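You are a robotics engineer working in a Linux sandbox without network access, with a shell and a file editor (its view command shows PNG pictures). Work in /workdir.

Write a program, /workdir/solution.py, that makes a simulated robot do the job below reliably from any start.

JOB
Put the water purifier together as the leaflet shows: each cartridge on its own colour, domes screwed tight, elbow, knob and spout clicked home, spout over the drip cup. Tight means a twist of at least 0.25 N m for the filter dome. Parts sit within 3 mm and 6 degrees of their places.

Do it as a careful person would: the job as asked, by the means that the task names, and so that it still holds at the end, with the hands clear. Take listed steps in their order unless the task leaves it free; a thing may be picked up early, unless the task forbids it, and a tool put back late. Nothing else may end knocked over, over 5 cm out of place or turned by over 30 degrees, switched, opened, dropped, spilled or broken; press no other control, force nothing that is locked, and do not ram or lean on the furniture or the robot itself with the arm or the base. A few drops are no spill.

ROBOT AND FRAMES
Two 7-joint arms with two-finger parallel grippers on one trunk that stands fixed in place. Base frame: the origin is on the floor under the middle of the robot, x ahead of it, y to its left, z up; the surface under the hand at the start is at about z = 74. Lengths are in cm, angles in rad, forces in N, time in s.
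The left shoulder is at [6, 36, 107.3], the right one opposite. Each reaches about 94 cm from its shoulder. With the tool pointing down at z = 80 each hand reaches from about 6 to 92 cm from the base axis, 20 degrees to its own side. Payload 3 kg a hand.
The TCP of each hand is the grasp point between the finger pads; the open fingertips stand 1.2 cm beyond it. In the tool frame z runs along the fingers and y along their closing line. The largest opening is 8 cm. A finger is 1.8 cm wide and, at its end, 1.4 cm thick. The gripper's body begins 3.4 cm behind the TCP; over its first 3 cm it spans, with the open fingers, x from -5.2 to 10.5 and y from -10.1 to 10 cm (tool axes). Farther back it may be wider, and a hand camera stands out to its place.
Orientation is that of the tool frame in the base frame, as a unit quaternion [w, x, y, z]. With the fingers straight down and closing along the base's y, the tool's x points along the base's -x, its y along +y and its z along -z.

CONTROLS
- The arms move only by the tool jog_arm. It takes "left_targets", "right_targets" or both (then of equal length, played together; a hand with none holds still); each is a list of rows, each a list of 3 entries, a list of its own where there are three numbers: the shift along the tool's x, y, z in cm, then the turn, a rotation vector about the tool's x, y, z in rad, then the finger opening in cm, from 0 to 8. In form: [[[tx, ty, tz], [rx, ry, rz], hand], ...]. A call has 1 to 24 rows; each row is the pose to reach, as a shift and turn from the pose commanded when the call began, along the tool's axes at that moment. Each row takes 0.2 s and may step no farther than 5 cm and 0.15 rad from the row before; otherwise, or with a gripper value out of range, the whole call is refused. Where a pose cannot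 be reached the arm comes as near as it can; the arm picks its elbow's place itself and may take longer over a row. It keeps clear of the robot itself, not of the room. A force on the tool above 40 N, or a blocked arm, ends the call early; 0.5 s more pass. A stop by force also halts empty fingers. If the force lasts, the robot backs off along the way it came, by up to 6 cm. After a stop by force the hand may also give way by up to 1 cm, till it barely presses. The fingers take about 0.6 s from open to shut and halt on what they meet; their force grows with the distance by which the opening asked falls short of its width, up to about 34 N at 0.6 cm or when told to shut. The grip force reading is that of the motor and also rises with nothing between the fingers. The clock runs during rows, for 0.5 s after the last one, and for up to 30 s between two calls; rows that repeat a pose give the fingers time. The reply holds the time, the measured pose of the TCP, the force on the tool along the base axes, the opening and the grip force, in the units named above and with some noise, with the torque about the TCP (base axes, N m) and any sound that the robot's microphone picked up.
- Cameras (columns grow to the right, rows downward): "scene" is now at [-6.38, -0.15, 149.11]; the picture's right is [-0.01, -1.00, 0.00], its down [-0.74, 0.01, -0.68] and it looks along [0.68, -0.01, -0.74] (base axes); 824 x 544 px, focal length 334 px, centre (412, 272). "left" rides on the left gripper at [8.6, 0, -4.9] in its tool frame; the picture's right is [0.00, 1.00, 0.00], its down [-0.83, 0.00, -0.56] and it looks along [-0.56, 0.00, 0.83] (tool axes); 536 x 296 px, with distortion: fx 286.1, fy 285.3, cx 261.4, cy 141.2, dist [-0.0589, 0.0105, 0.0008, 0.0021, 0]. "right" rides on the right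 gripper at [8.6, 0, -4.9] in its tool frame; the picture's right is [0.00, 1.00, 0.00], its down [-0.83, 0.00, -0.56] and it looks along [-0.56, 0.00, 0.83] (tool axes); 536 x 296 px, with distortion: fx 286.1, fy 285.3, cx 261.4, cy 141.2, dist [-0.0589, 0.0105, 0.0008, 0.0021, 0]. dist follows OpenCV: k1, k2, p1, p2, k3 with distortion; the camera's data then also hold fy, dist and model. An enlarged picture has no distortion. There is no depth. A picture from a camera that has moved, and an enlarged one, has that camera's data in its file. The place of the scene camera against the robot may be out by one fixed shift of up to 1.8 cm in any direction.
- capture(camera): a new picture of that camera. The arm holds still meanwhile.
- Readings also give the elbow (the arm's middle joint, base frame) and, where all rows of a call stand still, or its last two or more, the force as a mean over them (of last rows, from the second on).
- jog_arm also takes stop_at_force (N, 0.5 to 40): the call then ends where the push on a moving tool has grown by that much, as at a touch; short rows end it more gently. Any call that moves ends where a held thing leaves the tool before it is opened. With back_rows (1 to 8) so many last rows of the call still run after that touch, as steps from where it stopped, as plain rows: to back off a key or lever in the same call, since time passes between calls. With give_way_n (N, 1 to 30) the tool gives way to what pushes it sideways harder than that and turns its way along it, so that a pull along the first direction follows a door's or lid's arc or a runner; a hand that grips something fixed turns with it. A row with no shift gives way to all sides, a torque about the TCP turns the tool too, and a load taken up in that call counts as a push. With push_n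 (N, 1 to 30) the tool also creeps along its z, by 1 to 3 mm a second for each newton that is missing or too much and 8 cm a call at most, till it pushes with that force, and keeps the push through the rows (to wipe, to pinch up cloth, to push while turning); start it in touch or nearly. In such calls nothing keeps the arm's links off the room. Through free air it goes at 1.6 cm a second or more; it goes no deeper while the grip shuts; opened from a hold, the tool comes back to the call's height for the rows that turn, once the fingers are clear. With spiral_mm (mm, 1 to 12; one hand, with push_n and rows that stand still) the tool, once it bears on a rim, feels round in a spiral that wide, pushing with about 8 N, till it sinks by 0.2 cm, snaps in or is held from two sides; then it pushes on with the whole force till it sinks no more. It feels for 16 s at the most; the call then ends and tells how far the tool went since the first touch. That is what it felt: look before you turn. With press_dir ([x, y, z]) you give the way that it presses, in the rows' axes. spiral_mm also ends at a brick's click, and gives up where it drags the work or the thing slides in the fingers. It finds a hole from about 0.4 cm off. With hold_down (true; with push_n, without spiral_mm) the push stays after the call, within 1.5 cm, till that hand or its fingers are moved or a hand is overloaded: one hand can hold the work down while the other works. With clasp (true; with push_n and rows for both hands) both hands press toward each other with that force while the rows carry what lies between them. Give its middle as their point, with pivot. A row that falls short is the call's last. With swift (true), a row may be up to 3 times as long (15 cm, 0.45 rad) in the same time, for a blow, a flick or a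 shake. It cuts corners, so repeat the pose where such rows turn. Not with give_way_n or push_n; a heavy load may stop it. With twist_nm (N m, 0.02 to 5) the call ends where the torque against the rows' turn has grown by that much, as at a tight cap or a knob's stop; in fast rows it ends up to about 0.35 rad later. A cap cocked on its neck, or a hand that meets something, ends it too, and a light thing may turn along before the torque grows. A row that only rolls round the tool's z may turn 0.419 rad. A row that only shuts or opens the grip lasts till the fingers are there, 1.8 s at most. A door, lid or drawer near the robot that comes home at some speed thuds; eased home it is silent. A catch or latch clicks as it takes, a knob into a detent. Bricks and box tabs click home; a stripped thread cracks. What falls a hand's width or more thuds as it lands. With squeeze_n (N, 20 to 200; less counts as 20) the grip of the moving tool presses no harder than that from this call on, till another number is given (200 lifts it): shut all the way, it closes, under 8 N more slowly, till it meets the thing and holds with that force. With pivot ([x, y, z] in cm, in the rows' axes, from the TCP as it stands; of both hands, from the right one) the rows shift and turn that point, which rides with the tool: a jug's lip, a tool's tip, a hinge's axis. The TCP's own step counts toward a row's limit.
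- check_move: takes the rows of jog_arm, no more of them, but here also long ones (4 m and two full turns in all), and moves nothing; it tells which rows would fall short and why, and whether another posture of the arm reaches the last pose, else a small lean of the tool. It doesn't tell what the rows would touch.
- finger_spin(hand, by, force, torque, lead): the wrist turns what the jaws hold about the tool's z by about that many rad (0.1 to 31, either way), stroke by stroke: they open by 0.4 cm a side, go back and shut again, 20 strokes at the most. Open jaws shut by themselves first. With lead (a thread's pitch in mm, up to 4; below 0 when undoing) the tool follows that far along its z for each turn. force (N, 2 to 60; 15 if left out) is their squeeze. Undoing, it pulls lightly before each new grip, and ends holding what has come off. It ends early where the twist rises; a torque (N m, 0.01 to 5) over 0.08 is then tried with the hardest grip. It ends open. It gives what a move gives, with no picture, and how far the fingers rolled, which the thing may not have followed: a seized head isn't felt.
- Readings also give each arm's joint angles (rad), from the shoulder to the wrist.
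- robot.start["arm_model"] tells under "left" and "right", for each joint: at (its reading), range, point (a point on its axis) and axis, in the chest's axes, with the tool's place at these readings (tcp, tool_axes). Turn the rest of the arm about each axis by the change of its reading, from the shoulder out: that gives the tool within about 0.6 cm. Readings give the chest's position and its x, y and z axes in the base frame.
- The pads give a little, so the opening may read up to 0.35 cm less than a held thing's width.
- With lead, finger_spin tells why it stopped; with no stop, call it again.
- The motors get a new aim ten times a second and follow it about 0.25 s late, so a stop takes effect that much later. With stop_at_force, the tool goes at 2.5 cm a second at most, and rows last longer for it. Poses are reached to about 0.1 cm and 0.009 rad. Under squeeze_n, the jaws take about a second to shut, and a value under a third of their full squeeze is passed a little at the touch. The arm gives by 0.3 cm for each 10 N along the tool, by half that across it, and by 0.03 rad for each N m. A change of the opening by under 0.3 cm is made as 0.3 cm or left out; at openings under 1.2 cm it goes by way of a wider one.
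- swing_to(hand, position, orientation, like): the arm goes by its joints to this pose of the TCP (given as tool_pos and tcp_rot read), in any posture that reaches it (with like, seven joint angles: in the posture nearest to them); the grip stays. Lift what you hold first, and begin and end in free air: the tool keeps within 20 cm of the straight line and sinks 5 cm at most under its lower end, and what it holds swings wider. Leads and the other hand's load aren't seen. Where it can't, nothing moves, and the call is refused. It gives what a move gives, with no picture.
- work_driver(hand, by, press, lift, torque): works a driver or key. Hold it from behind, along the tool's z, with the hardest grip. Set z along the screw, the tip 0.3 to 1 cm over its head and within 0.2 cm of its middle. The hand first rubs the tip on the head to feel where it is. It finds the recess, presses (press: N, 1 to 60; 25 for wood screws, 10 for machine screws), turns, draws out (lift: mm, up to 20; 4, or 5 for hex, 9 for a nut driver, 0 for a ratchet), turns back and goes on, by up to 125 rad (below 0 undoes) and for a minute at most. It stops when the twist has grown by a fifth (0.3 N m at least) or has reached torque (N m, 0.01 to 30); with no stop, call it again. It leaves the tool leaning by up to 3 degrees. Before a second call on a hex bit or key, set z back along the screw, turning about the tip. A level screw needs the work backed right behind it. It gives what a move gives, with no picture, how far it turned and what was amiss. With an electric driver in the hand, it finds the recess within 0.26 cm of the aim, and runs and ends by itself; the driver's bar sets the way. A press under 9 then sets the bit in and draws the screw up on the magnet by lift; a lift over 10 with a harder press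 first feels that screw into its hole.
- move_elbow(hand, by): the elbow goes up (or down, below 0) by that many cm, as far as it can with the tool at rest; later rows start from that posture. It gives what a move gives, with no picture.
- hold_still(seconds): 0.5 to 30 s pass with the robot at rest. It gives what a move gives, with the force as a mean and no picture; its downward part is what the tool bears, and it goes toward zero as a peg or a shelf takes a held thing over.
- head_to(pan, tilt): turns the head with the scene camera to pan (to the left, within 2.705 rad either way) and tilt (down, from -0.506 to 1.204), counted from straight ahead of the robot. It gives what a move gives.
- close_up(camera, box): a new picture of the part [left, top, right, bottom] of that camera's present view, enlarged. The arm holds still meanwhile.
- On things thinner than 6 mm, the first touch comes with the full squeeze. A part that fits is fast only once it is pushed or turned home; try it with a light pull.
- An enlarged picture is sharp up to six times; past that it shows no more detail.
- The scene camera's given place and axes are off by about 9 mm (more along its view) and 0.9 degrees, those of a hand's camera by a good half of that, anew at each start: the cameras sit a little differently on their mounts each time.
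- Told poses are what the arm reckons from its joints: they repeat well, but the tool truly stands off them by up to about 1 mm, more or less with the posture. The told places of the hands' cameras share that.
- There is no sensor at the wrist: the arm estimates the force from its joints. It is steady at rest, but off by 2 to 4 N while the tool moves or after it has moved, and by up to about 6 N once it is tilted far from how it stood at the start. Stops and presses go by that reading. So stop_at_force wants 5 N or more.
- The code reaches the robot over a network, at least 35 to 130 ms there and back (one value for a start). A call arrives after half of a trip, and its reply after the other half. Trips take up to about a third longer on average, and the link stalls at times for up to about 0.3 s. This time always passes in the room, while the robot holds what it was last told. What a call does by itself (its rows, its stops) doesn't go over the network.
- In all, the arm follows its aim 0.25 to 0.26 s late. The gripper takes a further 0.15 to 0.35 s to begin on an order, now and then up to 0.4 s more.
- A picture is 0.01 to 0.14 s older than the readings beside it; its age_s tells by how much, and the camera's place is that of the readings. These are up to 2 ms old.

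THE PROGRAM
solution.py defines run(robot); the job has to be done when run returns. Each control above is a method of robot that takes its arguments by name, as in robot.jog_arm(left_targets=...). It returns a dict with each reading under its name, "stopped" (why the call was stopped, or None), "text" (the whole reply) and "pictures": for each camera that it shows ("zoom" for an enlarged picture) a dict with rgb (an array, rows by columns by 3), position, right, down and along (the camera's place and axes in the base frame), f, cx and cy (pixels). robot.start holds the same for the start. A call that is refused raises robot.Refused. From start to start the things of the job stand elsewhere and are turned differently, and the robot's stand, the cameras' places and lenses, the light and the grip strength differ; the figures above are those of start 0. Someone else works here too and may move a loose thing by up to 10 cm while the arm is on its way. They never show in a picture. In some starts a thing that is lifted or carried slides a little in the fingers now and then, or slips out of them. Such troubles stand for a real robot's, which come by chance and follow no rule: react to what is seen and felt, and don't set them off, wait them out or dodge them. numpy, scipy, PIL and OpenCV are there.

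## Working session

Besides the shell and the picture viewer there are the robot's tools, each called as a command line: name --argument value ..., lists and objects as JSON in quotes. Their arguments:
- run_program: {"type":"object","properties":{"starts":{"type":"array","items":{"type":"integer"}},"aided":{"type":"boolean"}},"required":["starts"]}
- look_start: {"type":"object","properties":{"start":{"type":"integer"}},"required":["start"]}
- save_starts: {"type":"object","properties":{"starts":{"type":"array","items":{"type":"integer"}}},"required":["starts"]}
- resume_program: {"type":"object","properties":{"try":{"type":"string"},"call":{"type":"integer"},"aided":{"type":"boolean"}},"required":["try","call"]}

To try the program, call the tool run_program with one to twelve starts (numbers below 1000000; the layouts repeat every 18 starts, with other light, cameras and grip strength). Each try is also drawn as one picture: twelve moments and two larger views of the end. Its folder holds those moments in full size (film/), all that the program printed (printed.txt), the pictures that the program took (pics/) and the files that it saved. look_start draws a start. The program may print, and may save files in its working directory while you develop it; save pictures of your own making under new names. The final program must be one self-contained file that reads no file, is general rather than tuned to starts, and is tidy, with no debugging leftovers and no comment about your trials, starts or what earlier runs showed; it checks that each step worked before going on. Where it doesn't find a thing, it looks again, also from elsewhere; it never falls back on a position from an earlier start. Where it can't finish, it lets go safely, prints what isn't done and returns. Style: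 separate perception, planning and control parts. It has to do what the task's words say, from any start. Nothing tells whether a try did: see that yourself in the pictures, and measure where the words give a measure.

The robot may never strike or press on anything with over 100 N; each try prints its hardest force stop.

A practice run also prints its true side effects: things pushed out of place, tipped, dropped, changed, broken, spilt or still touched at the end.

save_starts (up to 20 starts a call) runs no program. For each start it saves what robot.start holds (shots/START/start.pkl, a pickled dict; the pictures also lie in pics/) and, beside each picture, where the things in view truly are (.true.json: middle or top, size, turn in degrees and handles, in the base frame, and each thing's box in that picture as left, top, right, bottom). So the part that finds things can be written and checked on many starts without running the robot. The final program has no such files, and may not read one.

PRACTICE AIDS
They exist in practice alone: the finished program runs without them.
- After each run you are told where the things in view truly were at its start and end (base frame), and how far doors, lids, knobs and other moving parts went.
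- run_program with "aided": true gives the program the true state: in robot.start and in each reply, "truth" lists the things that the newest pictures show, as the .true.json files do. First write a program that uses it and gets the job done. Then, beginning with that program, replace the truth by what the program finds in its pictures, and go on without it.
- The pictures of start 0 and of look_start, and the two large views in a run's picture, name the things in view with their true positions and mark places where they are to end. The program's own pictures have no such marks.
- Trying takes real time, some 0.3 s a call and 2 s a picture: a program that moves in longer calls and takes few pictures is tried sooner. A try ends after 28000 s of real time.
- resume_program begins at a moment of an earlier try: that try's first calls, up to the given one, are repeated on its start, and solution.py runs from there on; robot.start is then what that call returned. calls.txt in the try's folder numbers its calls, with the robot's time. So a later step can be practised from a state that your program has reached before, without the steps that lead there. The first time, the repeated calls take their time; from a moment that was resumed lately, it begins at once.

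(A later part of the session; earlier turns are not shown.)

```bash
cd /workdir; ls; ls src; wc -l src/*
```

```text
build.py
exp
pics
runs
shots
solution.py
src
start0
survey.py
a_maths.py
b_shape.py
c_parts.py
d_view.py
e_fit.py
f_arm.py
g_world.py
h_plan.py
h_tactics.py
i_rig.py
j_sight.py
k_skills.py
l_job.py
z_dev.py
   113 src/a_maths.py
   216 src/b_shape.py
   278 src/c_parts.py
   179 src/d_view.py
   222 src/e_fit.py
   141 src/f_arm.py
   400 src/g_world.py
   511 src/h_plan.py
   143 src/h_tactics.py
   222 src/i_rig.py
   312 src/j_sight.py
   289 src/k_skills.py
   138 src/l_job.py
    72 src/z_dev.py
  3236 total
```

```bash
cd /workdir; ls runs/050_start152 | head -20; grep -n -E "PLAN|SETBACK" runs/050_start152/log.txt | cut -c1-220 | tail -50
```

```text
calls.txt
end.pkl
film
film.png
log.txt
m
pics
printed.txt
solution.py
v
world.pkl
86: 390 PLAN sealing ring | stopper 13.5 left grip 0 lean 1 carry ([76.9, 51.0, 75.0], None) clock 170.2
106: 447 PLAN sealing ring | purifier base 1.3 left grip 4 lean 20 haul ([70.2, 2.5, 74.0], None) clock 204.7
125: 521 PLAN sealing ring | filter dome 25.9 left grip 2 lean 20 carry ([44.4, 30.2, 74.0], None) clock 243.1
137: 554 SETBACK the left hand did not get where it should (stopped in row 1 (left hand): the held thing left the tool; the commanded pose is now the measured one)
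292: 982 PLAN sealing ring | filter dome 17.4 right grip 0 lean 0 carry ([44.4, 30.2, 74.0], None) clock 468.2
322:1084 PLAN sealing ring | sealing ring 2.1 left grip 3 lean 1 carry goal clock 528.0
351:1153 PLAN sealing ring | sealing ring 2.2 left grip 3 lean 1 carry goal clock 562.6
381:1227 PLAN sealing ring | sealing ring 2.3 right grip 0 lean 0 carry goal clock 606.8
410:1299 PLAN white cartridge | white cartridge 1.5 right grip 2 lean 20 carry goal clock 643.9
439:1372 PLAN black cartridge | black cartridge 1.5 right grip 2 lean 20 carry goal clock 683.4
470:1458 PLAN orange cartridge | orange cartridge 1.6 left grip 1 lean 20 carry goal clock 730.2
500:1550 PLAN stopper | stopper 1.6 left grip 1 lean 21 carry goal clock 774.0
531:1652 PLAN stopper | stopper 2.3 left grip 2 lean 20 carry goal clock 815.6
566:1766 PLAN stopper | stopper 1.8 right grip 2 lean 20 carry goal clock 866.2
599:1879 PLAN filter dome | filter dome 1.8 left grip 0 lean 0 carry goal clock 919.3
704:2391 PLAN filter dome | filter dome 17.6 right grip 22 lean 15 carry ([62.5, 22.6, 76.8], None) clock 1072.7
726:2474 PLAN filter dome | filter dome 6.9 right grip 8 lean 31 carry ([55.1, 36.9, 74.0], None) clock 1113.2
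750:2552 PLAN filter dome | filter dome 1.2 left grip 0 lean 0 carry goal clock 1156.7
827:2934 SETBACK no filter dome can be seen
992:3311 SETBACK no filter dome can be seen
1153:3721 SETBACK no filter dome can be seen
1315:4109 SETBACK no filter dome can be seen
1479:4544 SETBACK no filter dome can be seen
1625:4914 SETBACK no filter dome can be seen
1788:5310 SETBACK no filter dome can be seen
1961:5710 SETBACK no filter dome can be seen
```

```bash
cd /workdir
sed -n 120,142p runs/050_start152/log.txt | cut -c1-260; cat src/h_plan.py
```

```text
 488 calibrate #60 purifier base 0.54 sh0.81 sn0.84 e7488789 [70.43, 3.0, 77.15] tilt 0 
 490 calibrated #63 purifier base 0.42 sh0.30 sn0.93 e7576799 [70.44, 3.07, 77.11] tilt 0 
 508     jog_a l 5  [60.54, -13.69, 93.61] F [-0.7, -0.3, -0.1] w 6.46 M -0.07 
 514     jog_a l 18  [65.73, -14.35, 96.6] F [-1.1, -2.1, -1.1] w 6.46 M 0.0 
 516 inspect #65 filter dome 0.53 sh1.00 sn0.68 e6557789 [68.67, -19.38, 80.2] tilt 0 
 521 PLAN sealing ring | filter dome 25.9 left grip 2 lean 20 carry ([44.4, 30.2, 74.0], None) clock 243.1
 528     jog_a l 2  [68.4, -18.9, 91.34] F [1.2, -1.1, -0.3] w 6.46 M 0.06 
 528 glance #67 filter dome 0.64 sh0.90 sn0.74 e8978889 [68.66, -19.34, 80.22] tilt 0 moved [-0.01, 0.04, 0.02, 0.11, -0.09, -0.0]
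 530     jog_a l 2  [68.44, -18.92, 89.53] F [1.6, -1.7, 2.0] w 7.44 M 0.03 
 531 glance #68 filter dome 0.62 sh0.96 sn0.78 e7988879 [68.67, -19.35, 80.24] tilt 0 moved [-0.0, 0.04, 0.04, 0.19, -0.02, -0.0]
 535     jog_a l 12 {'stop_at_force': 8.0} [68.67, -19.45, 85.15] F [1.2, -0.8, -0.8] w 7.44 M 0.05 
 538     jog_a l 2 {'squeeze_n': 200} [68.68, -19.44, 85.14] F [1.2, -0.5, -0.8] w 5.23 M 0.04 
 540     jog_a l 3  [68.71, -19.43, 86.66] F [1.5, -1.7, -3.3] w 5.23 M -0.13 
 544     jog_a l 6  [68.72, -19.45, 100.98] F [0.5, -2.3, -2.5] w 5.23 M 0.1 
 545 in hand #69 filter dome 0.52 sh0.82 sn0.67 e7656699 [1.78, 0.0, 4.61] tilt 160 moved [0.1, 0.0, 0.0, -0.22, 0.47, 0.08]
 554     jog_a l 15  [44.17, 30.02, 101.11] F [-1.1, -1.1, 0.0] w 5.23 M -0.23 
 554     jog_a l 11  [44.3, 30.04, 100.73] F [-1.1, -1.8, -0.1] w 2.54 M -0.11 heard: thud stopped in row 1 (left hand): the held thing left the tool; the commanded pose is now the measured one
 554 SETBACK the left hand did not get where it should (stopped in row 1 (left hand): the held thing left the tool; the commanded pose is now the measured one)
 556     jog_a l 2  [44.31, 30.04, 100.73] F [-0.8, -1.8, 0.4] w 0.0 M -0.19 heard: thud, thud
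 558     jog_a l 2  [44.31, 30.03, 100.73] F [-0.9, -1.8, 0.5] w 1.3 M -0.16 
 559     jog_a l 1  [44.31, 30.03, 100.73] F [-0.8, -1.9, 0.4] w 1.3 M -0.18 
 560     jog_a l 1  [44.31, 30.03, 100.73] F [-0.9, -1.8, 0.4] w 1.3 M -0.16 
 565     jog_a l 18  [36.49, 36.04, 158.26] F [2.2, -3.4, -2.4] w 1.3 M 0.21 
# ======================================================================================
# Planning: grips, regrips, viewpoints and ways through the air
# ======================================================================================

FAR = 6.0                  # a gap beyond which nothing matters
HEADROOM = 3.5             # kept over the tallest part, and from the walls, between two jobs
STEEPEST = np.radians(68)  # how far a hand may lean
PARKED = np.array([0.0, -0.9, 0.0, 1.9, 0.0, 1.1, -0.8])
MAST = cylinder(8.0, 0, 165, pose((-10, 0, 0)))
FINGERS = 2 * len(FINGER_BALLS)

# A visit of a hand to a part: the part's pose, the tool's pose, and the posture there.
Visit = namedtuple("Visit", "hand grip part tool posture cost")
# A place for a part: its pose when it is let go, its pose after that, what it sits in, and how deep.
Berth = namedtuple("Berth", "release rest seat depth cost", defaults=[None, 0.0, 0.0])
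# What a hand holds, and that part's pose in the tool's frame.
Load = namedtuple("Load", "thing grip frame")
# A move of a thing from a visit to a berth, and the skill that makes it.
Move = namedtuple("Move", "cost thing visit berth skill", defaults=["carry"])
FARTHEST = 77.6            # from a shoulder, for a hand that brings a dome straight down, less a margin
RUN_UP = 0.8               # how far from a part the fingertips start to shove it
STROKE = 3.2               # how far the fingertips go at a time as they roll a part


class Setback(Exception):
    """A step did not go as planned."""


def gaps(centres, radii, solids):
    """How far each ball is from the nearest of the solids."""
    nearest = np.full(centres.shape[:-1], FAR + np.max(radii))
    if nearest.size:
        flat = centres.reshape(-1, 3)
        low, high = flat.min(0), flat.max(0)
        for solid in solids:
            extent = np.abs(solid.frame[:3, :3]) @ solid.half + solid.radius + FAR / 2 + np.max(radii)
            if np.all(solid.frame[:3, 3] + extent > low) and np.all(solid.frame[:3, 3] - extent < high):
                nearest = np.minimum(nearest, distances(solid, centres))
    return np.minimum(nearest - radii, FAR)


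def effort(postures, others):
    return norm((postures - others) * JOINT_WEIGHTS)


def other_hand(hand):
    return HANDS[1 - HANDS.index(hand)]


def paced(frames, stride, twist=0.125):
    """Evenly spaced poses along a way, none farther from the one before than the stride and the twist."""
    errors = pose_errors(frames[1:], frames[:-1])
    marks = np.r_[0, np.cumsum(np.maximum(100 * norm(errors[:, :3]) / stride, norm(errors[:, 3:]) / twist) + 1e-6)]
    places = np.interp(np.linspace(0, marks[-1], int(marks[-1]) + 2)[1:], marks, np.arange(len(frames)))
    legs = np.minimum(places.astype(int), len(frames) - 2)
    return np.array([blend(frames[leg], frames[leg + 1], [place - leg])[0] for leg, place in zip(legs, places)])


class Planner:
    """Chooses where the hands go. It reads the world and the robot's state, and moves nothing."""

    def __init__(self, world, state):
        self.world, self.state, self.arms = world, state, state.arms
        self.failed = []           # poses of the tool that are not worth a second try

    def among(self, things, clutter=()):
        """A planner for the table with only these things on it, and with more clutter."""
        other = copy.copy(self)
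        other.world = copy.copy(self.world)
        other.world.things, other.world.clutter = list(things), self.world.clutter + list(clutter)
        return other

    # ---- Clearance ----

    def swept_balls(self, hand):
        """The balls round the open gripper and what it holds, in the tool's frame."""
        load, balls = self.state.loads[hand], gripper_balls(8.0)
        if load is None:
            return np.vstack([balls, gripper_balls(0.0)[:FINGERS]])
        hull = apply(load.frame, load.thing.kind.shape.hull)
        return np.vstack([gripper_balls(load.grip.width), np.column_stack([hull, np.zeros(len(hull))])])

    def held_things(self):
        return [load.thing for load in self.state.loads.values() if load]

    def robot_solids(self, hand, other_posture):
        return [MAST] + self.arms[other_hand(hand)].body(other_posture, 8.0)

    def arm_gap(self, hand, postures, obstacles, other_posture=PARKED):
        """The arm's least gap to the obstacles and to the rest of the robot, less what it must keep."""
        arm = self.arms[hand]
        centres, radii = arm.ball_centres(postures), arm.balls[:, 3] + np.where(arm.links < 5, 2.5, 1.2)
        return np.min([gaps(centres[..., which, :], radii[which] + doubt, solids).min(-1) for which, doubt, solids in
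                       ((arm.links > 0, self.world.doubt, obstacles + [self.world.table_top()]),
                        (arm.links > 0, 0.0, self.robot_solids(hand, other_posture)),
                        (arm.links > 2, -1.5, arm.column))], 0)

    def air_gap(self, hand, postures, alone=False):
        """How much room the arm and its load have to spare above the parts; alone, with the other arm parked."""
        world, balls = self.world, self.swept_balls(hand)
        other = PARKED if alone else self.state.posture(other_hand(hand))
        room = world.tall_obstacles() + [world.slab(*self.held_things())]
        centres, radii = apply(self.arms[hand].tool(postures), balls[:, :3]), balls[:, 3] + 2.0
        return np.min([gaps(centres, radii + world.doubt, room).min(-1), self.arm_gap(hand, postures, room, other),
                       gaps(centres, radii, self.robot_solids(hand, other) + self.arms[hand].column).min(-1)], 0)

    def aloft(self, tools, balls):
        """The tool's poses raised over the parts, and then drawn away from the walls."""
        lowest = (apply(tools, balls[..., :3])[..., 2] - balls[..., 3]).min(-1)
        above = raised(tools, np.maximum(self.world.ceiling(*self.held_things()) + HEADROOM - lowest, 0))
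        wall_gap = gaps(apply(above, balls[..., :3]), balls[..., 3], self.world.tall_obstacles()).min(-1)
        away = np.multiply.outer(np.maximum(HEADROOM - wall_gap, 0), self.world.table[:3, :3] @ (-1, 1, 0))
        return above, pose(away) @ above

    def way_down(self, hand, visit):
        """The poses from the air down to a visit."""
        start = visit.tool if self.state.loads[hand] else backed(visit.tool, visit.grip.back)
        above, entry = self.aloft(start, self.swept_balls(hand))
        return np.array([entry, above, start, visit.tool])

    def can_follow(self, hand, way, posture, *without):
        postures, arrives = self.arms[hand].follow(paced(way, 4.0), posture)
        return bool(arrives and self.arms[hand].freedom(postures).min() > 0.05
                    and self.arm_gap(hand, postures, self.world.obstacles(*without)).min() > -0.7)

    def roll_range(self, hand, tool):
        """The angles, less than half a turn apart, between which the hand can roll about the z of a pose nearby."""
        arm, balls, obstacles = self.arms[hand], gripper_balls(8.0)[FINGERS:], self.world.obstacles(*self.held_things())
        tools = tool @ spin(np.outer(np.arange(1, 31) / 10, (-1, 1)))
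        postures = arm.follow(tools, np.tile(self.state.posture(hand), (2, 1)))[0]
        free = ((arm.freedom(postures) > 0.08) & (self.arm_gap(hand, postures, obstacles) > 0)
                & (gaps(apply(tools, balls[:, :3]), balls[:, 3], obstacles).min(-1) > 0.5))
        back, ahead = np.maximum(np.logical_and.accumulate(free).sum(0) / 10, 0.25)
        back = min(back, max(1.5, 3.0 - ahead))
        return -back, min(ahead, 3.0 - back)

    # ---- Visits ----

    def hand_costs(self, thing, parts, tools, grips):
        """What it costs that the open hand comes down to the tool's poses; endless where it would touch something."""
        kind, balls = thing.kind, gripper_balls(np.array([grip.opening for grip in grips]))
        starts = backed(tools, [grip.back for grip in grips])
        ways = np.concatenate([tools[None], raised(starts, np.array([[0.6], [2.0], [4.5], [8.0]]))])
        centres, radii = apply(ways, balls[..., :3]), balls[0, :, 3]
        gap = gaps(centres, radii, self.world.solids(thing) + self.world.clutter).min(0)
        wall_gap = (gaps(centres[::4], radii, self.world.walls).min(2) + [[0.4], [-0.3]]).min(0)  # the last bit is felt
        finger_gap, hand_gap = gap[:, :FINGERS].min(1) + kind.slack, np.minimum(gap[:, FINGERS:].min(1), wall_gap)
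        own_gap = gaps(apply(inverse(parts) @ ways, balls[..., :3]), radii, kind.shape.solids).min((0, 2))
        unchecked = kind is RING or thing in self.held_things()
        costs = 1.5 * ramp(finger_gap, 0.8, 0.1) + 1.5 * ramp(hand_gap, 2.5, 0.5)
        costs += 1.2 * (1 + tools[:, 2, 2]) + 1.5 * np.abs(tools[:, 2, 1])
        for failure in self.failed:
            costs += np.interp(norm(pose_errors(tools, failure) * (30, 30, 30, 1, 1, 1)),
                               (0.1, 0.2, 0.6, 0.8), (5, 2, 2, 0))
        return np.where((finger_gap > 0.1) & (hand_gap > 0.5) & ((own_gap > 0.1) | unchecked), costs, np.inf)

    def arm_costs(self, hand, thing, parts, tools, grips):
        """For each swivel and pose of the tool a posture and its cost, which is endless if it cannot be had."""
        arm, hull = self.arms[hand], thing.kind.shape.hull
        postures, arrives = arm.postures_for(tools)
        costs, good = np.full(arrives.shape, np.inf), np.nonzero(arrives & (arm.freedom(postures) > 0.08))
        if len(good[0]):
            tools, parts = tools[good[1]], parts[good[1]]
            lift = np.maximum(self.world.ceiling(thing) + HEADROOM - apply(parts, hull)[..., 2].min(1), 0)
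            way, rises = arm.follow(raised(tools, np.outer([0, 0.33, 0.67, 1], lift)), postures[good])
            starts = backed(tools, np.array([grip.back for grip in grips])[good[1]])
            rises &= arm.solve(starts, postures[good], 5)[1]
            gap, freedom = self.arm_gap(hand, way, self.world.obstacles(thing)).min(0), arm.freedom(way).min(0)
            jumpy = effort(way[1:], way[:-1]).max(0)
            cost = 0.35 * effort(way[0], EASY_POSTURE) + ramp(gap, 3, 0) + 1.5 * ramp(freedom, 0.4, 0.08) + 0.6 * jumpy
            costs[good] = np.where(rises & (gap > 0) & (freedom > 0.08) & (jumpy < 1.0), cost, np.inf)
        return postures, costs

    def visits(self, thing, frames, grips, hands=HANDS, every=1):
        """For each pose of the part, the visits that can be made to it with the grips."""
        parts = frames[:, None] @ thing.kind.symmetries[::every]
        tools = parts[:, :, None] @ np.array([grip.frame for grip in grips])
        balls = gripper_balls(np.array([grip.opening for grip in grips]))
        floor_gap = (np.einsum("fsgk,gbk->fsgb", tools[..., 2, :3], balls[..., :3]) - balls[..., 3]
                     + tools[..., 2, 3:] - TABLE_Z)
        node, spun, which = np.nonzero((-tools[..., 2, 2] > np.cos(STEEPEST)) & (floor_gap[..., FINGERS:].min(-1) > 0.5)
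                                       & (floor_gap.min(-1) + thing.kind.slack > 0.05))
        found = [[] for _ in frames]
        for start in range(0, len(node), 400):
            some = np.s_[start:start + 400]
            rows = [node[some], parts[node[some], spun[some]], tools[node[some], spun[some], which[some]], which[some]]
            costs = self.hand_costs(thing, rows[1], rows[2], [grips[index] for index in rows[3]])
            nodes, poses, places, indices, costs = (row[np.isfinite(costs)] for row in (*rows, costs))
            for hand in hands if len(nodes) else ():
                postures, more = self.arm_costs(hand, thing, poses, places, [grips[index] for index in indices])
                for row in np.nonzero(np.isfinite(more.min(0)))[0]:
                    swivel, chosen = more[:, row].argmin(), grips[indices[row]]
                    found[nodes[row]].append(Visit(hand, chosen, poses[row], places[row], postures[swivel, row],
                                                   costs[row] + more[swivel, row] + chosen.cost))
        return found

    def picks(self, thing):
        """The visits by which a part can be taken; round ones are tried square to the wall or to the table."""
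        frame = thing.pose
        if thing.kind.shape.fold > 1:
            level = self.world.walls[0].frame[:3, 0] if abs(frame[2, 2]) > 0.97 else np.cross(frame[:3, 2], EZ)
            frame = frame @ spin(np.arctan2(level @ frame[:3, 1], level @ frame[:3, 0]))
        return self.visits(thing, frame[None], thing.kind.grips)[0]

    def lifts(self, thing):
        return [Move(pick.cost, thing, pick, None) for pick in self.picks(thing)]

    def footprint(self, move):
        """Low discs on the table that cover where the part lies and where the arm comes down to it."""
< truncated lines 233-313 >
...   """Short shoves away from what stands round the part, for when no better place for it is known."""
        shifts, free = self.free_shifts(thing)
        shifts = shifts[np.arange(len(shifts)), free[:, 1].astype(int)][free[:, 0]]
        room = gaps(thing.centre + 4 * EZ + 2 * shifts, 0.0, self.world.obstacles(thing))
        return [move for shift, gap in zip(shifts, room) for move in self.shoves(thing, shift, FAR - gap - norm(shift))]

    def wipes(self, ring, neck):
        """The moves that wipe a ring off the top of the neck on which it hangs, so that it falls round it."""
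        way = unit((neck - apply(ring.pose, 2 * EZ)) * (1, 1, 0))
        tools = self.tiptoes(neck + 1.75 * way + (RING_WALL + 0.5) * EZ)
        shift = (norm((neck - ring.centre)[:2]) + 0.6) * way
        return self.slides(ring, tools, [SHUT] * len(tools), shift, 0.0, "stroke")

    def pinches(self, thing, tools):
        """The poses shifted along their closing lines till the part is in the middle, and the grips round it."""
        points = apply(inverse(tools), thing.hull)
        near = np.abs(points[..., 0]) < np.abs(points[..., 0]).min(1, keepdims=True) + 2.2
        low, high = np.where(near, points[..., 1], np.inf).min(1), np.where(near, points[..., 1], -np.inf).max(1)
        grips = [SHUT._replace(width=width, opening=min(width + 1.3, 8.0), back=2.0) for width in high - low]
        return tools @ pose(np.outer((low + high) / 2, EY)), grips

    def slides(self, thing, tools, grips, shift, cost, skill):
        """For each hand the best move that begins at one of the tool's poses and shifts the part so."""
        parts, onward, moves = np.tile(thing.pose, (len(tools), 1, 1)), pose(shift), []
        costs = cost + sum(weight * self.hand_costs(thing, gone @ parts, gone @ tools, grips)
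                           for gone, weight in ((np.eye(4), 1.0), (pose(shift / 2), 0.1), (onward, 0.4)))
        lowest = (apply(tools, HAND_BALLS[:, :3])[..., 2] - HAND_BALLS[:, 3]).min(1)
        costs[lowest < TABLE_Z + (1.0 if thing.rolls else 0.3)] = np.inf
        some = np.nonzero(np.isfinite(costs))[0]
        for hand in HANDS if len(some) else ():
            postures, more = self.arm_costs(hand, thing, parts[some], tools[some], [grips[index] for index in some])
            more += costs[some] + np.where(self.arms[hand].solve(onward @ tools[some], postures, 5)[1], 0, np.inf)
            best = np.unravel_index(more.argmin(), more.shape)
            visit = Visit(hand, grips[some[best[1]]], thing.pose, tools[some[best[1]]], postures[best], more[best])
            moves.append(Move(visit.cost, thing, visit, Berth(onward @ thing.pose, onward @ thing.pose), skill))
        return [move for move in moves if np.isfinite(move.cost)]

    # ---- Where to put a part down on its way ----

    def free_spots(self, thing, crews, size, later=None, count=4):
        """Places on the table, well apart, with room for that size and within easy reach of one hand of each crew."""
        world = self.world
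        spots = world.table_points(2.0, 3 + size)
        obstacles = world.obstacles(thing) + (later.world.obstacles(thing) if later else [])
        room, tall = (np.min([distances(solid, spots + height * EZ) for solid in obstacles], 0) for height in (1, 7))
        reach = np.max([np.min([norm(spots[:, :2] - self.arms[hand].shoulder[:2]) for hand in crew], 0)
                        for crew in crews], 0)
        worth = (np.minimum(room, size + 5) + 0.5 * np.minimum(tall, 14) + 0.5 * np.minimum(world.inset(spots), 22)
                 - 0.2 * np.maximum(np.abs(reach - 55) - 10, 0) - 0.04 * norm(spots - thing.centre)
                 - 0.06 * norm(spots - world.the(BASE).centre) - 6 * (reach > FARTHEST))
        worth[(room < min(size, 3.0) + 1.5) | (reach > FARTHEST + 8)] = -np.inf
        chosen = []
        while len(chosen) < count and np.isfinite(worth.max()):
            chosen.append(spots[worth.argmax()])
            worth[norm(spots - chosen[-1]) < 14] = -np.inf
        return chosen

    def berths(self, thing, crews, every_rest, later=None):
        """Places where the part can wait for a new grip: upright ones, or in every way that it can rest."""
        kind, world, berths = thing.kind, self.world, []
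        rests = [(rest, rest) for rest in kind.rests if every_rest != (rest[2, 2] > 0.999)] + kind.flops * every_rest
        size = kind.shape.size if every_rest else min(kind.shape.size, 3.0)
        for rank, spot in enumerate(self.free_spots(thing, crews, size, later)):
            cost = 0.15 * rank + 0.5 * every_rest + 4 * ramp(world.inset(spot), 22, 8)  # parts may roll off the edge
            for release, rest in rests:
                for frame in pose(spot) @ kind.headings(rest, np.pi / 4):
                    hull = apply(frame @ rest, kind.shape.hull)
                    if gaps(hull, 0.0, world.obstacles(thing)).min() > 1.5:
                        berths.append(Berth(frame @ release, frame @ rest, None, 0.0, cost))
        for holder, hole in world.holes() if kind.plug and not every_rest else ():
            if gaps(hole[:3, 3] + EZ, 0.0, world.solids(thing, holder)) > 2.6:
                for frame in hole @ spin(np.arange(18) * np.pi / 9):
                    if gaps(apply(frame, kind.shape.hull), 0.0, world.obstacles(thing, holder)).min() > 0.6:
                        berths.append(Berth(frame, frame, holder, 1.2, 0.5))
        return berths

    def makeshifts(self, hand):
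        """Places on the table for the load as it hangs in the hand, whether or not it can rest so."""
        load, balls = self.state.loads[hand], self.swept_balls(hand)
        frame = load.thing.kind.grounded(pose(axes=(self.state.tool(hand) @ load.frame)[:3, :3]))
        lift = max(-np.min(apply(frame @ inverse(load.frame), balls[:, :3])[:, 2] - balls[:, 3]) + 0.6, 0)
        return [Berth(raised(place, lift), place)
                for spot in self.free_spots(load.thing, [[hand]], load.thing.kind.shape.size)
                for place in pose(spot) @ spin(np.arange(8) * np.pi / 4) @ frame]

    # ---- Transfers ----

    def cheapest(self, visits, grips):
        """The least cost of the visits, for each hand and grip."""
        table, index = np.full((len(HANDS), len(grips)), np.inf), {id(grip): at for at, grip in enumerate(grips)}
        for visit in visits:
            cell = HANDS.index(visit.hand), index[id(visit.grip)]
            table[cell] = min(table[cell], visit.cost)
        return table

    def best_pair(self, picks, places):
        """The pick that goes best with one of the places."""
        def total(pick):
            fitting = [place for place in places if place.hand == pick.hand and place.grip is pick.grip]
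            onward = min((place.cost + 0.3 * effort(place.posture, pick.posture) for place in fitting), default=np.inf)
            there = effort(pick.posture, self.state.posture(pick.hand))
            return pick.cost + onward + 0.25 * there + 0.5 * (pick.hand != self.state.busy_hand)
        return min(((total(pick), pick) for pick in picks), key=lambda pair: pair[0], default=(np.inf, None))

    def transfer(self, thing, goal, later=None):
        """The next move on the cheapest way to the goal, with the cost of the whole way; None if there is none.

        Given a planner for a later time, the part is only put where it can be taken from then.
        """
        grips, extra, picks = thing.kind.grips, 3.0, self.picks(thing)
        ends = self.visits(thing, goal.release[None], [grip for grip in grips if grip.final])[0]
        (cost, pick), berth = self.best_pair(picks, [] if later else ends), goal
        berths, places, takes = [], [], []
        for every_rest in (False, True):
            if cost < 9 + 6 * every_rest or not picks or not ends:
                break
            more = self.berths(thing, [{visit.hand for visit in visits} for visits in (picks, ends)], every_rest, later)
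            if not more:
                continue
            arriving = self.visits(thing, np.array([each.release for each in more]), grips, every=2)
            berths, places = berths + more, places + arriving
            takes += [found if np.allclose(each.rest, each.release) and not later
                      else (later or self).visits(thing, each.rest[None], grips, every=2)[0]
                      for each, found in zip(more, arriving)]
            put, take = (np.array([self.cheapest(found, grips) for found in each]) for each in (places, takes))
            put += np.array([each.cost + extra for each in berths])[:, None, None]
            onward = self.cheapest(ends, grips)
            for _ in range(3):
                to_go = (take + onward).min((1, 2))
                onward = np.minimum(onward, (put + to_go[:, None, None]).min(0))
            totals = (self.cheapest(picks, grips) + put).min((1, 2)) + to_go
            for index in np.argsort(totals)[:6]:
                first, visit = self.best_pair(picks, places[index])
                total = first + berths[index].cost + extra + to_go[index]
                if total < cost:
                    cost, pick, berth = total, visit, berths[index]
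        return Move(cost, thing, pick, berth) if np.isfinite(cost) else None

    def placing(self, hand, berths):
        """The best visit by which the hand can leave its load at one of the berths, and that berth."""
        thing, grip, frame = self.state.loads[hand]
        planned = inverse(grip.frame)
        slid = pose_errors(unspun(frame, planned) if thing.kind.shape.fold > 1 else frame, planned)
        nearly = norm(slid * (100, 100, 100, 5, 5, 5)) < 0.8
        for held in [grip._replace(frame=inverse(frame))] + [grip] * int(nearly):
            found = self.visits(thing, np.array([berth.release for berth in berths]), [held], [hand])
            choices = [(visit.cost + berth.cost + 0.3 * effort(visit.posture, self.state.posture(hand)), visit, berth)
                       for berth, visits in zip(berths, found) for visit in visits]
            if choices:
                return min(choices, key=lambda choice: choice[0])[1:]
        return None, None

    # ---- Viewpoints ----

    def viewpoint(self, hand, points, distance, earlier=(), then=None, seen_thing=None, apart=0.6):
        """A posture from which the hand's camera sees the points, from another side than the earlier views."""
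        arm, world, target, now = self.arms[hand], self.world, points.mean(0), self.state.posture(hand)
        leans = spin(np.radians([0, -20, 20, 40]), EY)
        turns = (spin(np.arange(12) * np.pi / 6)[:, None] @ leans @ DOWN).reshape(-1, 4, 4)
        turns = np.concatenate([turns, pose(axes=arm.tool(np.array([now, now if then is None else then]))[:, :3, :3])])
        offsets = [(0, 0, 1), (-0.45, 0, 1), (0.45, 0, 1), (0, -0.25, 1)][:4 if norm(points - target).max() < 8 else 1]
        rays = ((turns @ CAMERA_MOUNT)[:, None, :3, :3] @ unit(offsets)[..., None]).reshape(-1, 3)
        turns, balls = np.repeat(turns, len(offsets), 0), self.swept_balls(hand)
        tools = pose(target - apply(turns, CAMERA_MOUNT[:3, 3])) @ turns
        lowest = (apply(tools, balls[:, :3])[..., 2] - balls[:, 3]).min(1)
        far = np.maximum(distance, (world.ceiling() + HEADROOM + world.doubt - lowest) / np.maximum(-rays[:, 2], 0.3))
        tools, eyes = pose(-far[:, None] * rays) @ tools, target - far[:, None] * rays
        lines = points + np.linspace(0.04, 0.7, 16)[:, None, None, None] * (eyes[:, None] - points)
        hidden = (gaps(lines, 0.0, world.obstacles(seen_thing)).min(0) < -0.1).mean(1)
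        costs = 4 * hidden + 0.06 * (far - distance) + 2 * np.abs(-rays[:, 2] - 0.86) + 5 * (-rays[:, 2] < 0.55)
        for view in earlier:
            costs += 6 * ramp(angle_between(rays, target - view.eye), apart, 0)
        postures, arrives = (np.concatenate([first[None], rest]) for first, rest in
                             zip(arm.solve(tools, np.tile(now, (len(tools), 1))), arm.postures_for(tools)))
        costs = costs + 0.5 * effort(postures, now) + 0.2 * effort(postures, EASY_POSTURE)
        costs += 0.08 * max(norm(target[:2] - arm.shoulder[:2]) - 65, 0)
        if then is not None:
            costs += 0.4 * effort(postures, then)
        costs[~arrives | (arm.freedom(postures) < 0.15)] = np.inf
        order = np.argsort(costs.ravel())[:np.isfinite(costs).sum()]
        candidates = postures.reshape(-1, 7)[order]
        clear = self.air_gap(hand, candidates, alone=True) > 0.5 if len(order) else np.zeros(0, bool)
        return (costs.ravel()[order][clear][0], candidates[clear][0]) if clear.any() else (np.inf, None)

    # ---- Ways through the air ----

    def route(self, hand, goal):
        """Close-set postures that lead to the goal above the parts and clear of the walls."""
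        arm, start = self.arms[hand], self.state.posture(hand)
        ends, middle = np.array([start, goal]), np.array([52, arm.shoulder[1] * 0.4, 0])
        need, best = min(0.0, self.air_gap(hand, ends).min() - 0.2), (-np.inf, None)
        tools, detours = arm.tool(ends), [[]]
        for up, inward in ((5, 0.1), (10, 0.3), (18, 0.6), (28, 1.0)):
            shifts = (middle - tools[:, :3, 3]) * (inward, inward, 0) + up * EZ
            eased = arm.follow(pose(np.multiply.outer([0.33, 0.67, 1], shifts)) @ tools, ends)[0][-1]
            detours += [[eased.mean(0)], list(eased)]
        detours += [[eased[0], via, eased[1]] for via in (EASY_POSTURE - (0, 0.4, 0, 0, 0, 0, 0), PARKED)] + [[PARKED]]
        for detour in detours:
            corners = [start, *detour, goal]
            postures = np.vstack([start] + [np.linspace(a, b, int(np.abs(b - a).max() / 0.06) + 2)[1:]
                                            for a, b in zip(corners, corners[1:])])
            gap = self.air_gap(hand, postures).min()
            if gap >= need:
                return postures
            best = max(best, (gap, postures), key=lambda pair: pair[0])
        if best[0] < need - 1.0:
            raise Setback("no clear way through the air")
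        return best[1]

    def glide(self, hand, route):
        """Poses that lead the tool along the route, straight if possible; None if the arm would not follow well."""
        arm = self.arms[hand]
        curved, need = arm.tool(route), min(0.0, self.air_gap(hand, route).min() - 0.2)
        straight = pose(np.linspace(curved[0, :3, 3], curved[-1, :3, 3], len(route)), curved[:, :3, :3])
        for way in (straight, curved):
            tools = paced(way, 4.0)
            postures, arrives = arm.follow(tools, route[0])
            steps = np.abs(np.diff(np.vstack([route[0], postures]), axis=0)).max()
            if (arrives and steps < 0.3 and arm.freedom(postures).min() > min(0.05, arm.freedom(route[0]))
                    and np.abs(postures[-1] - route[-1]).max() < 0.9 and self.air_gap(hand, postures).min() >= need):
                return tools
        return None
```

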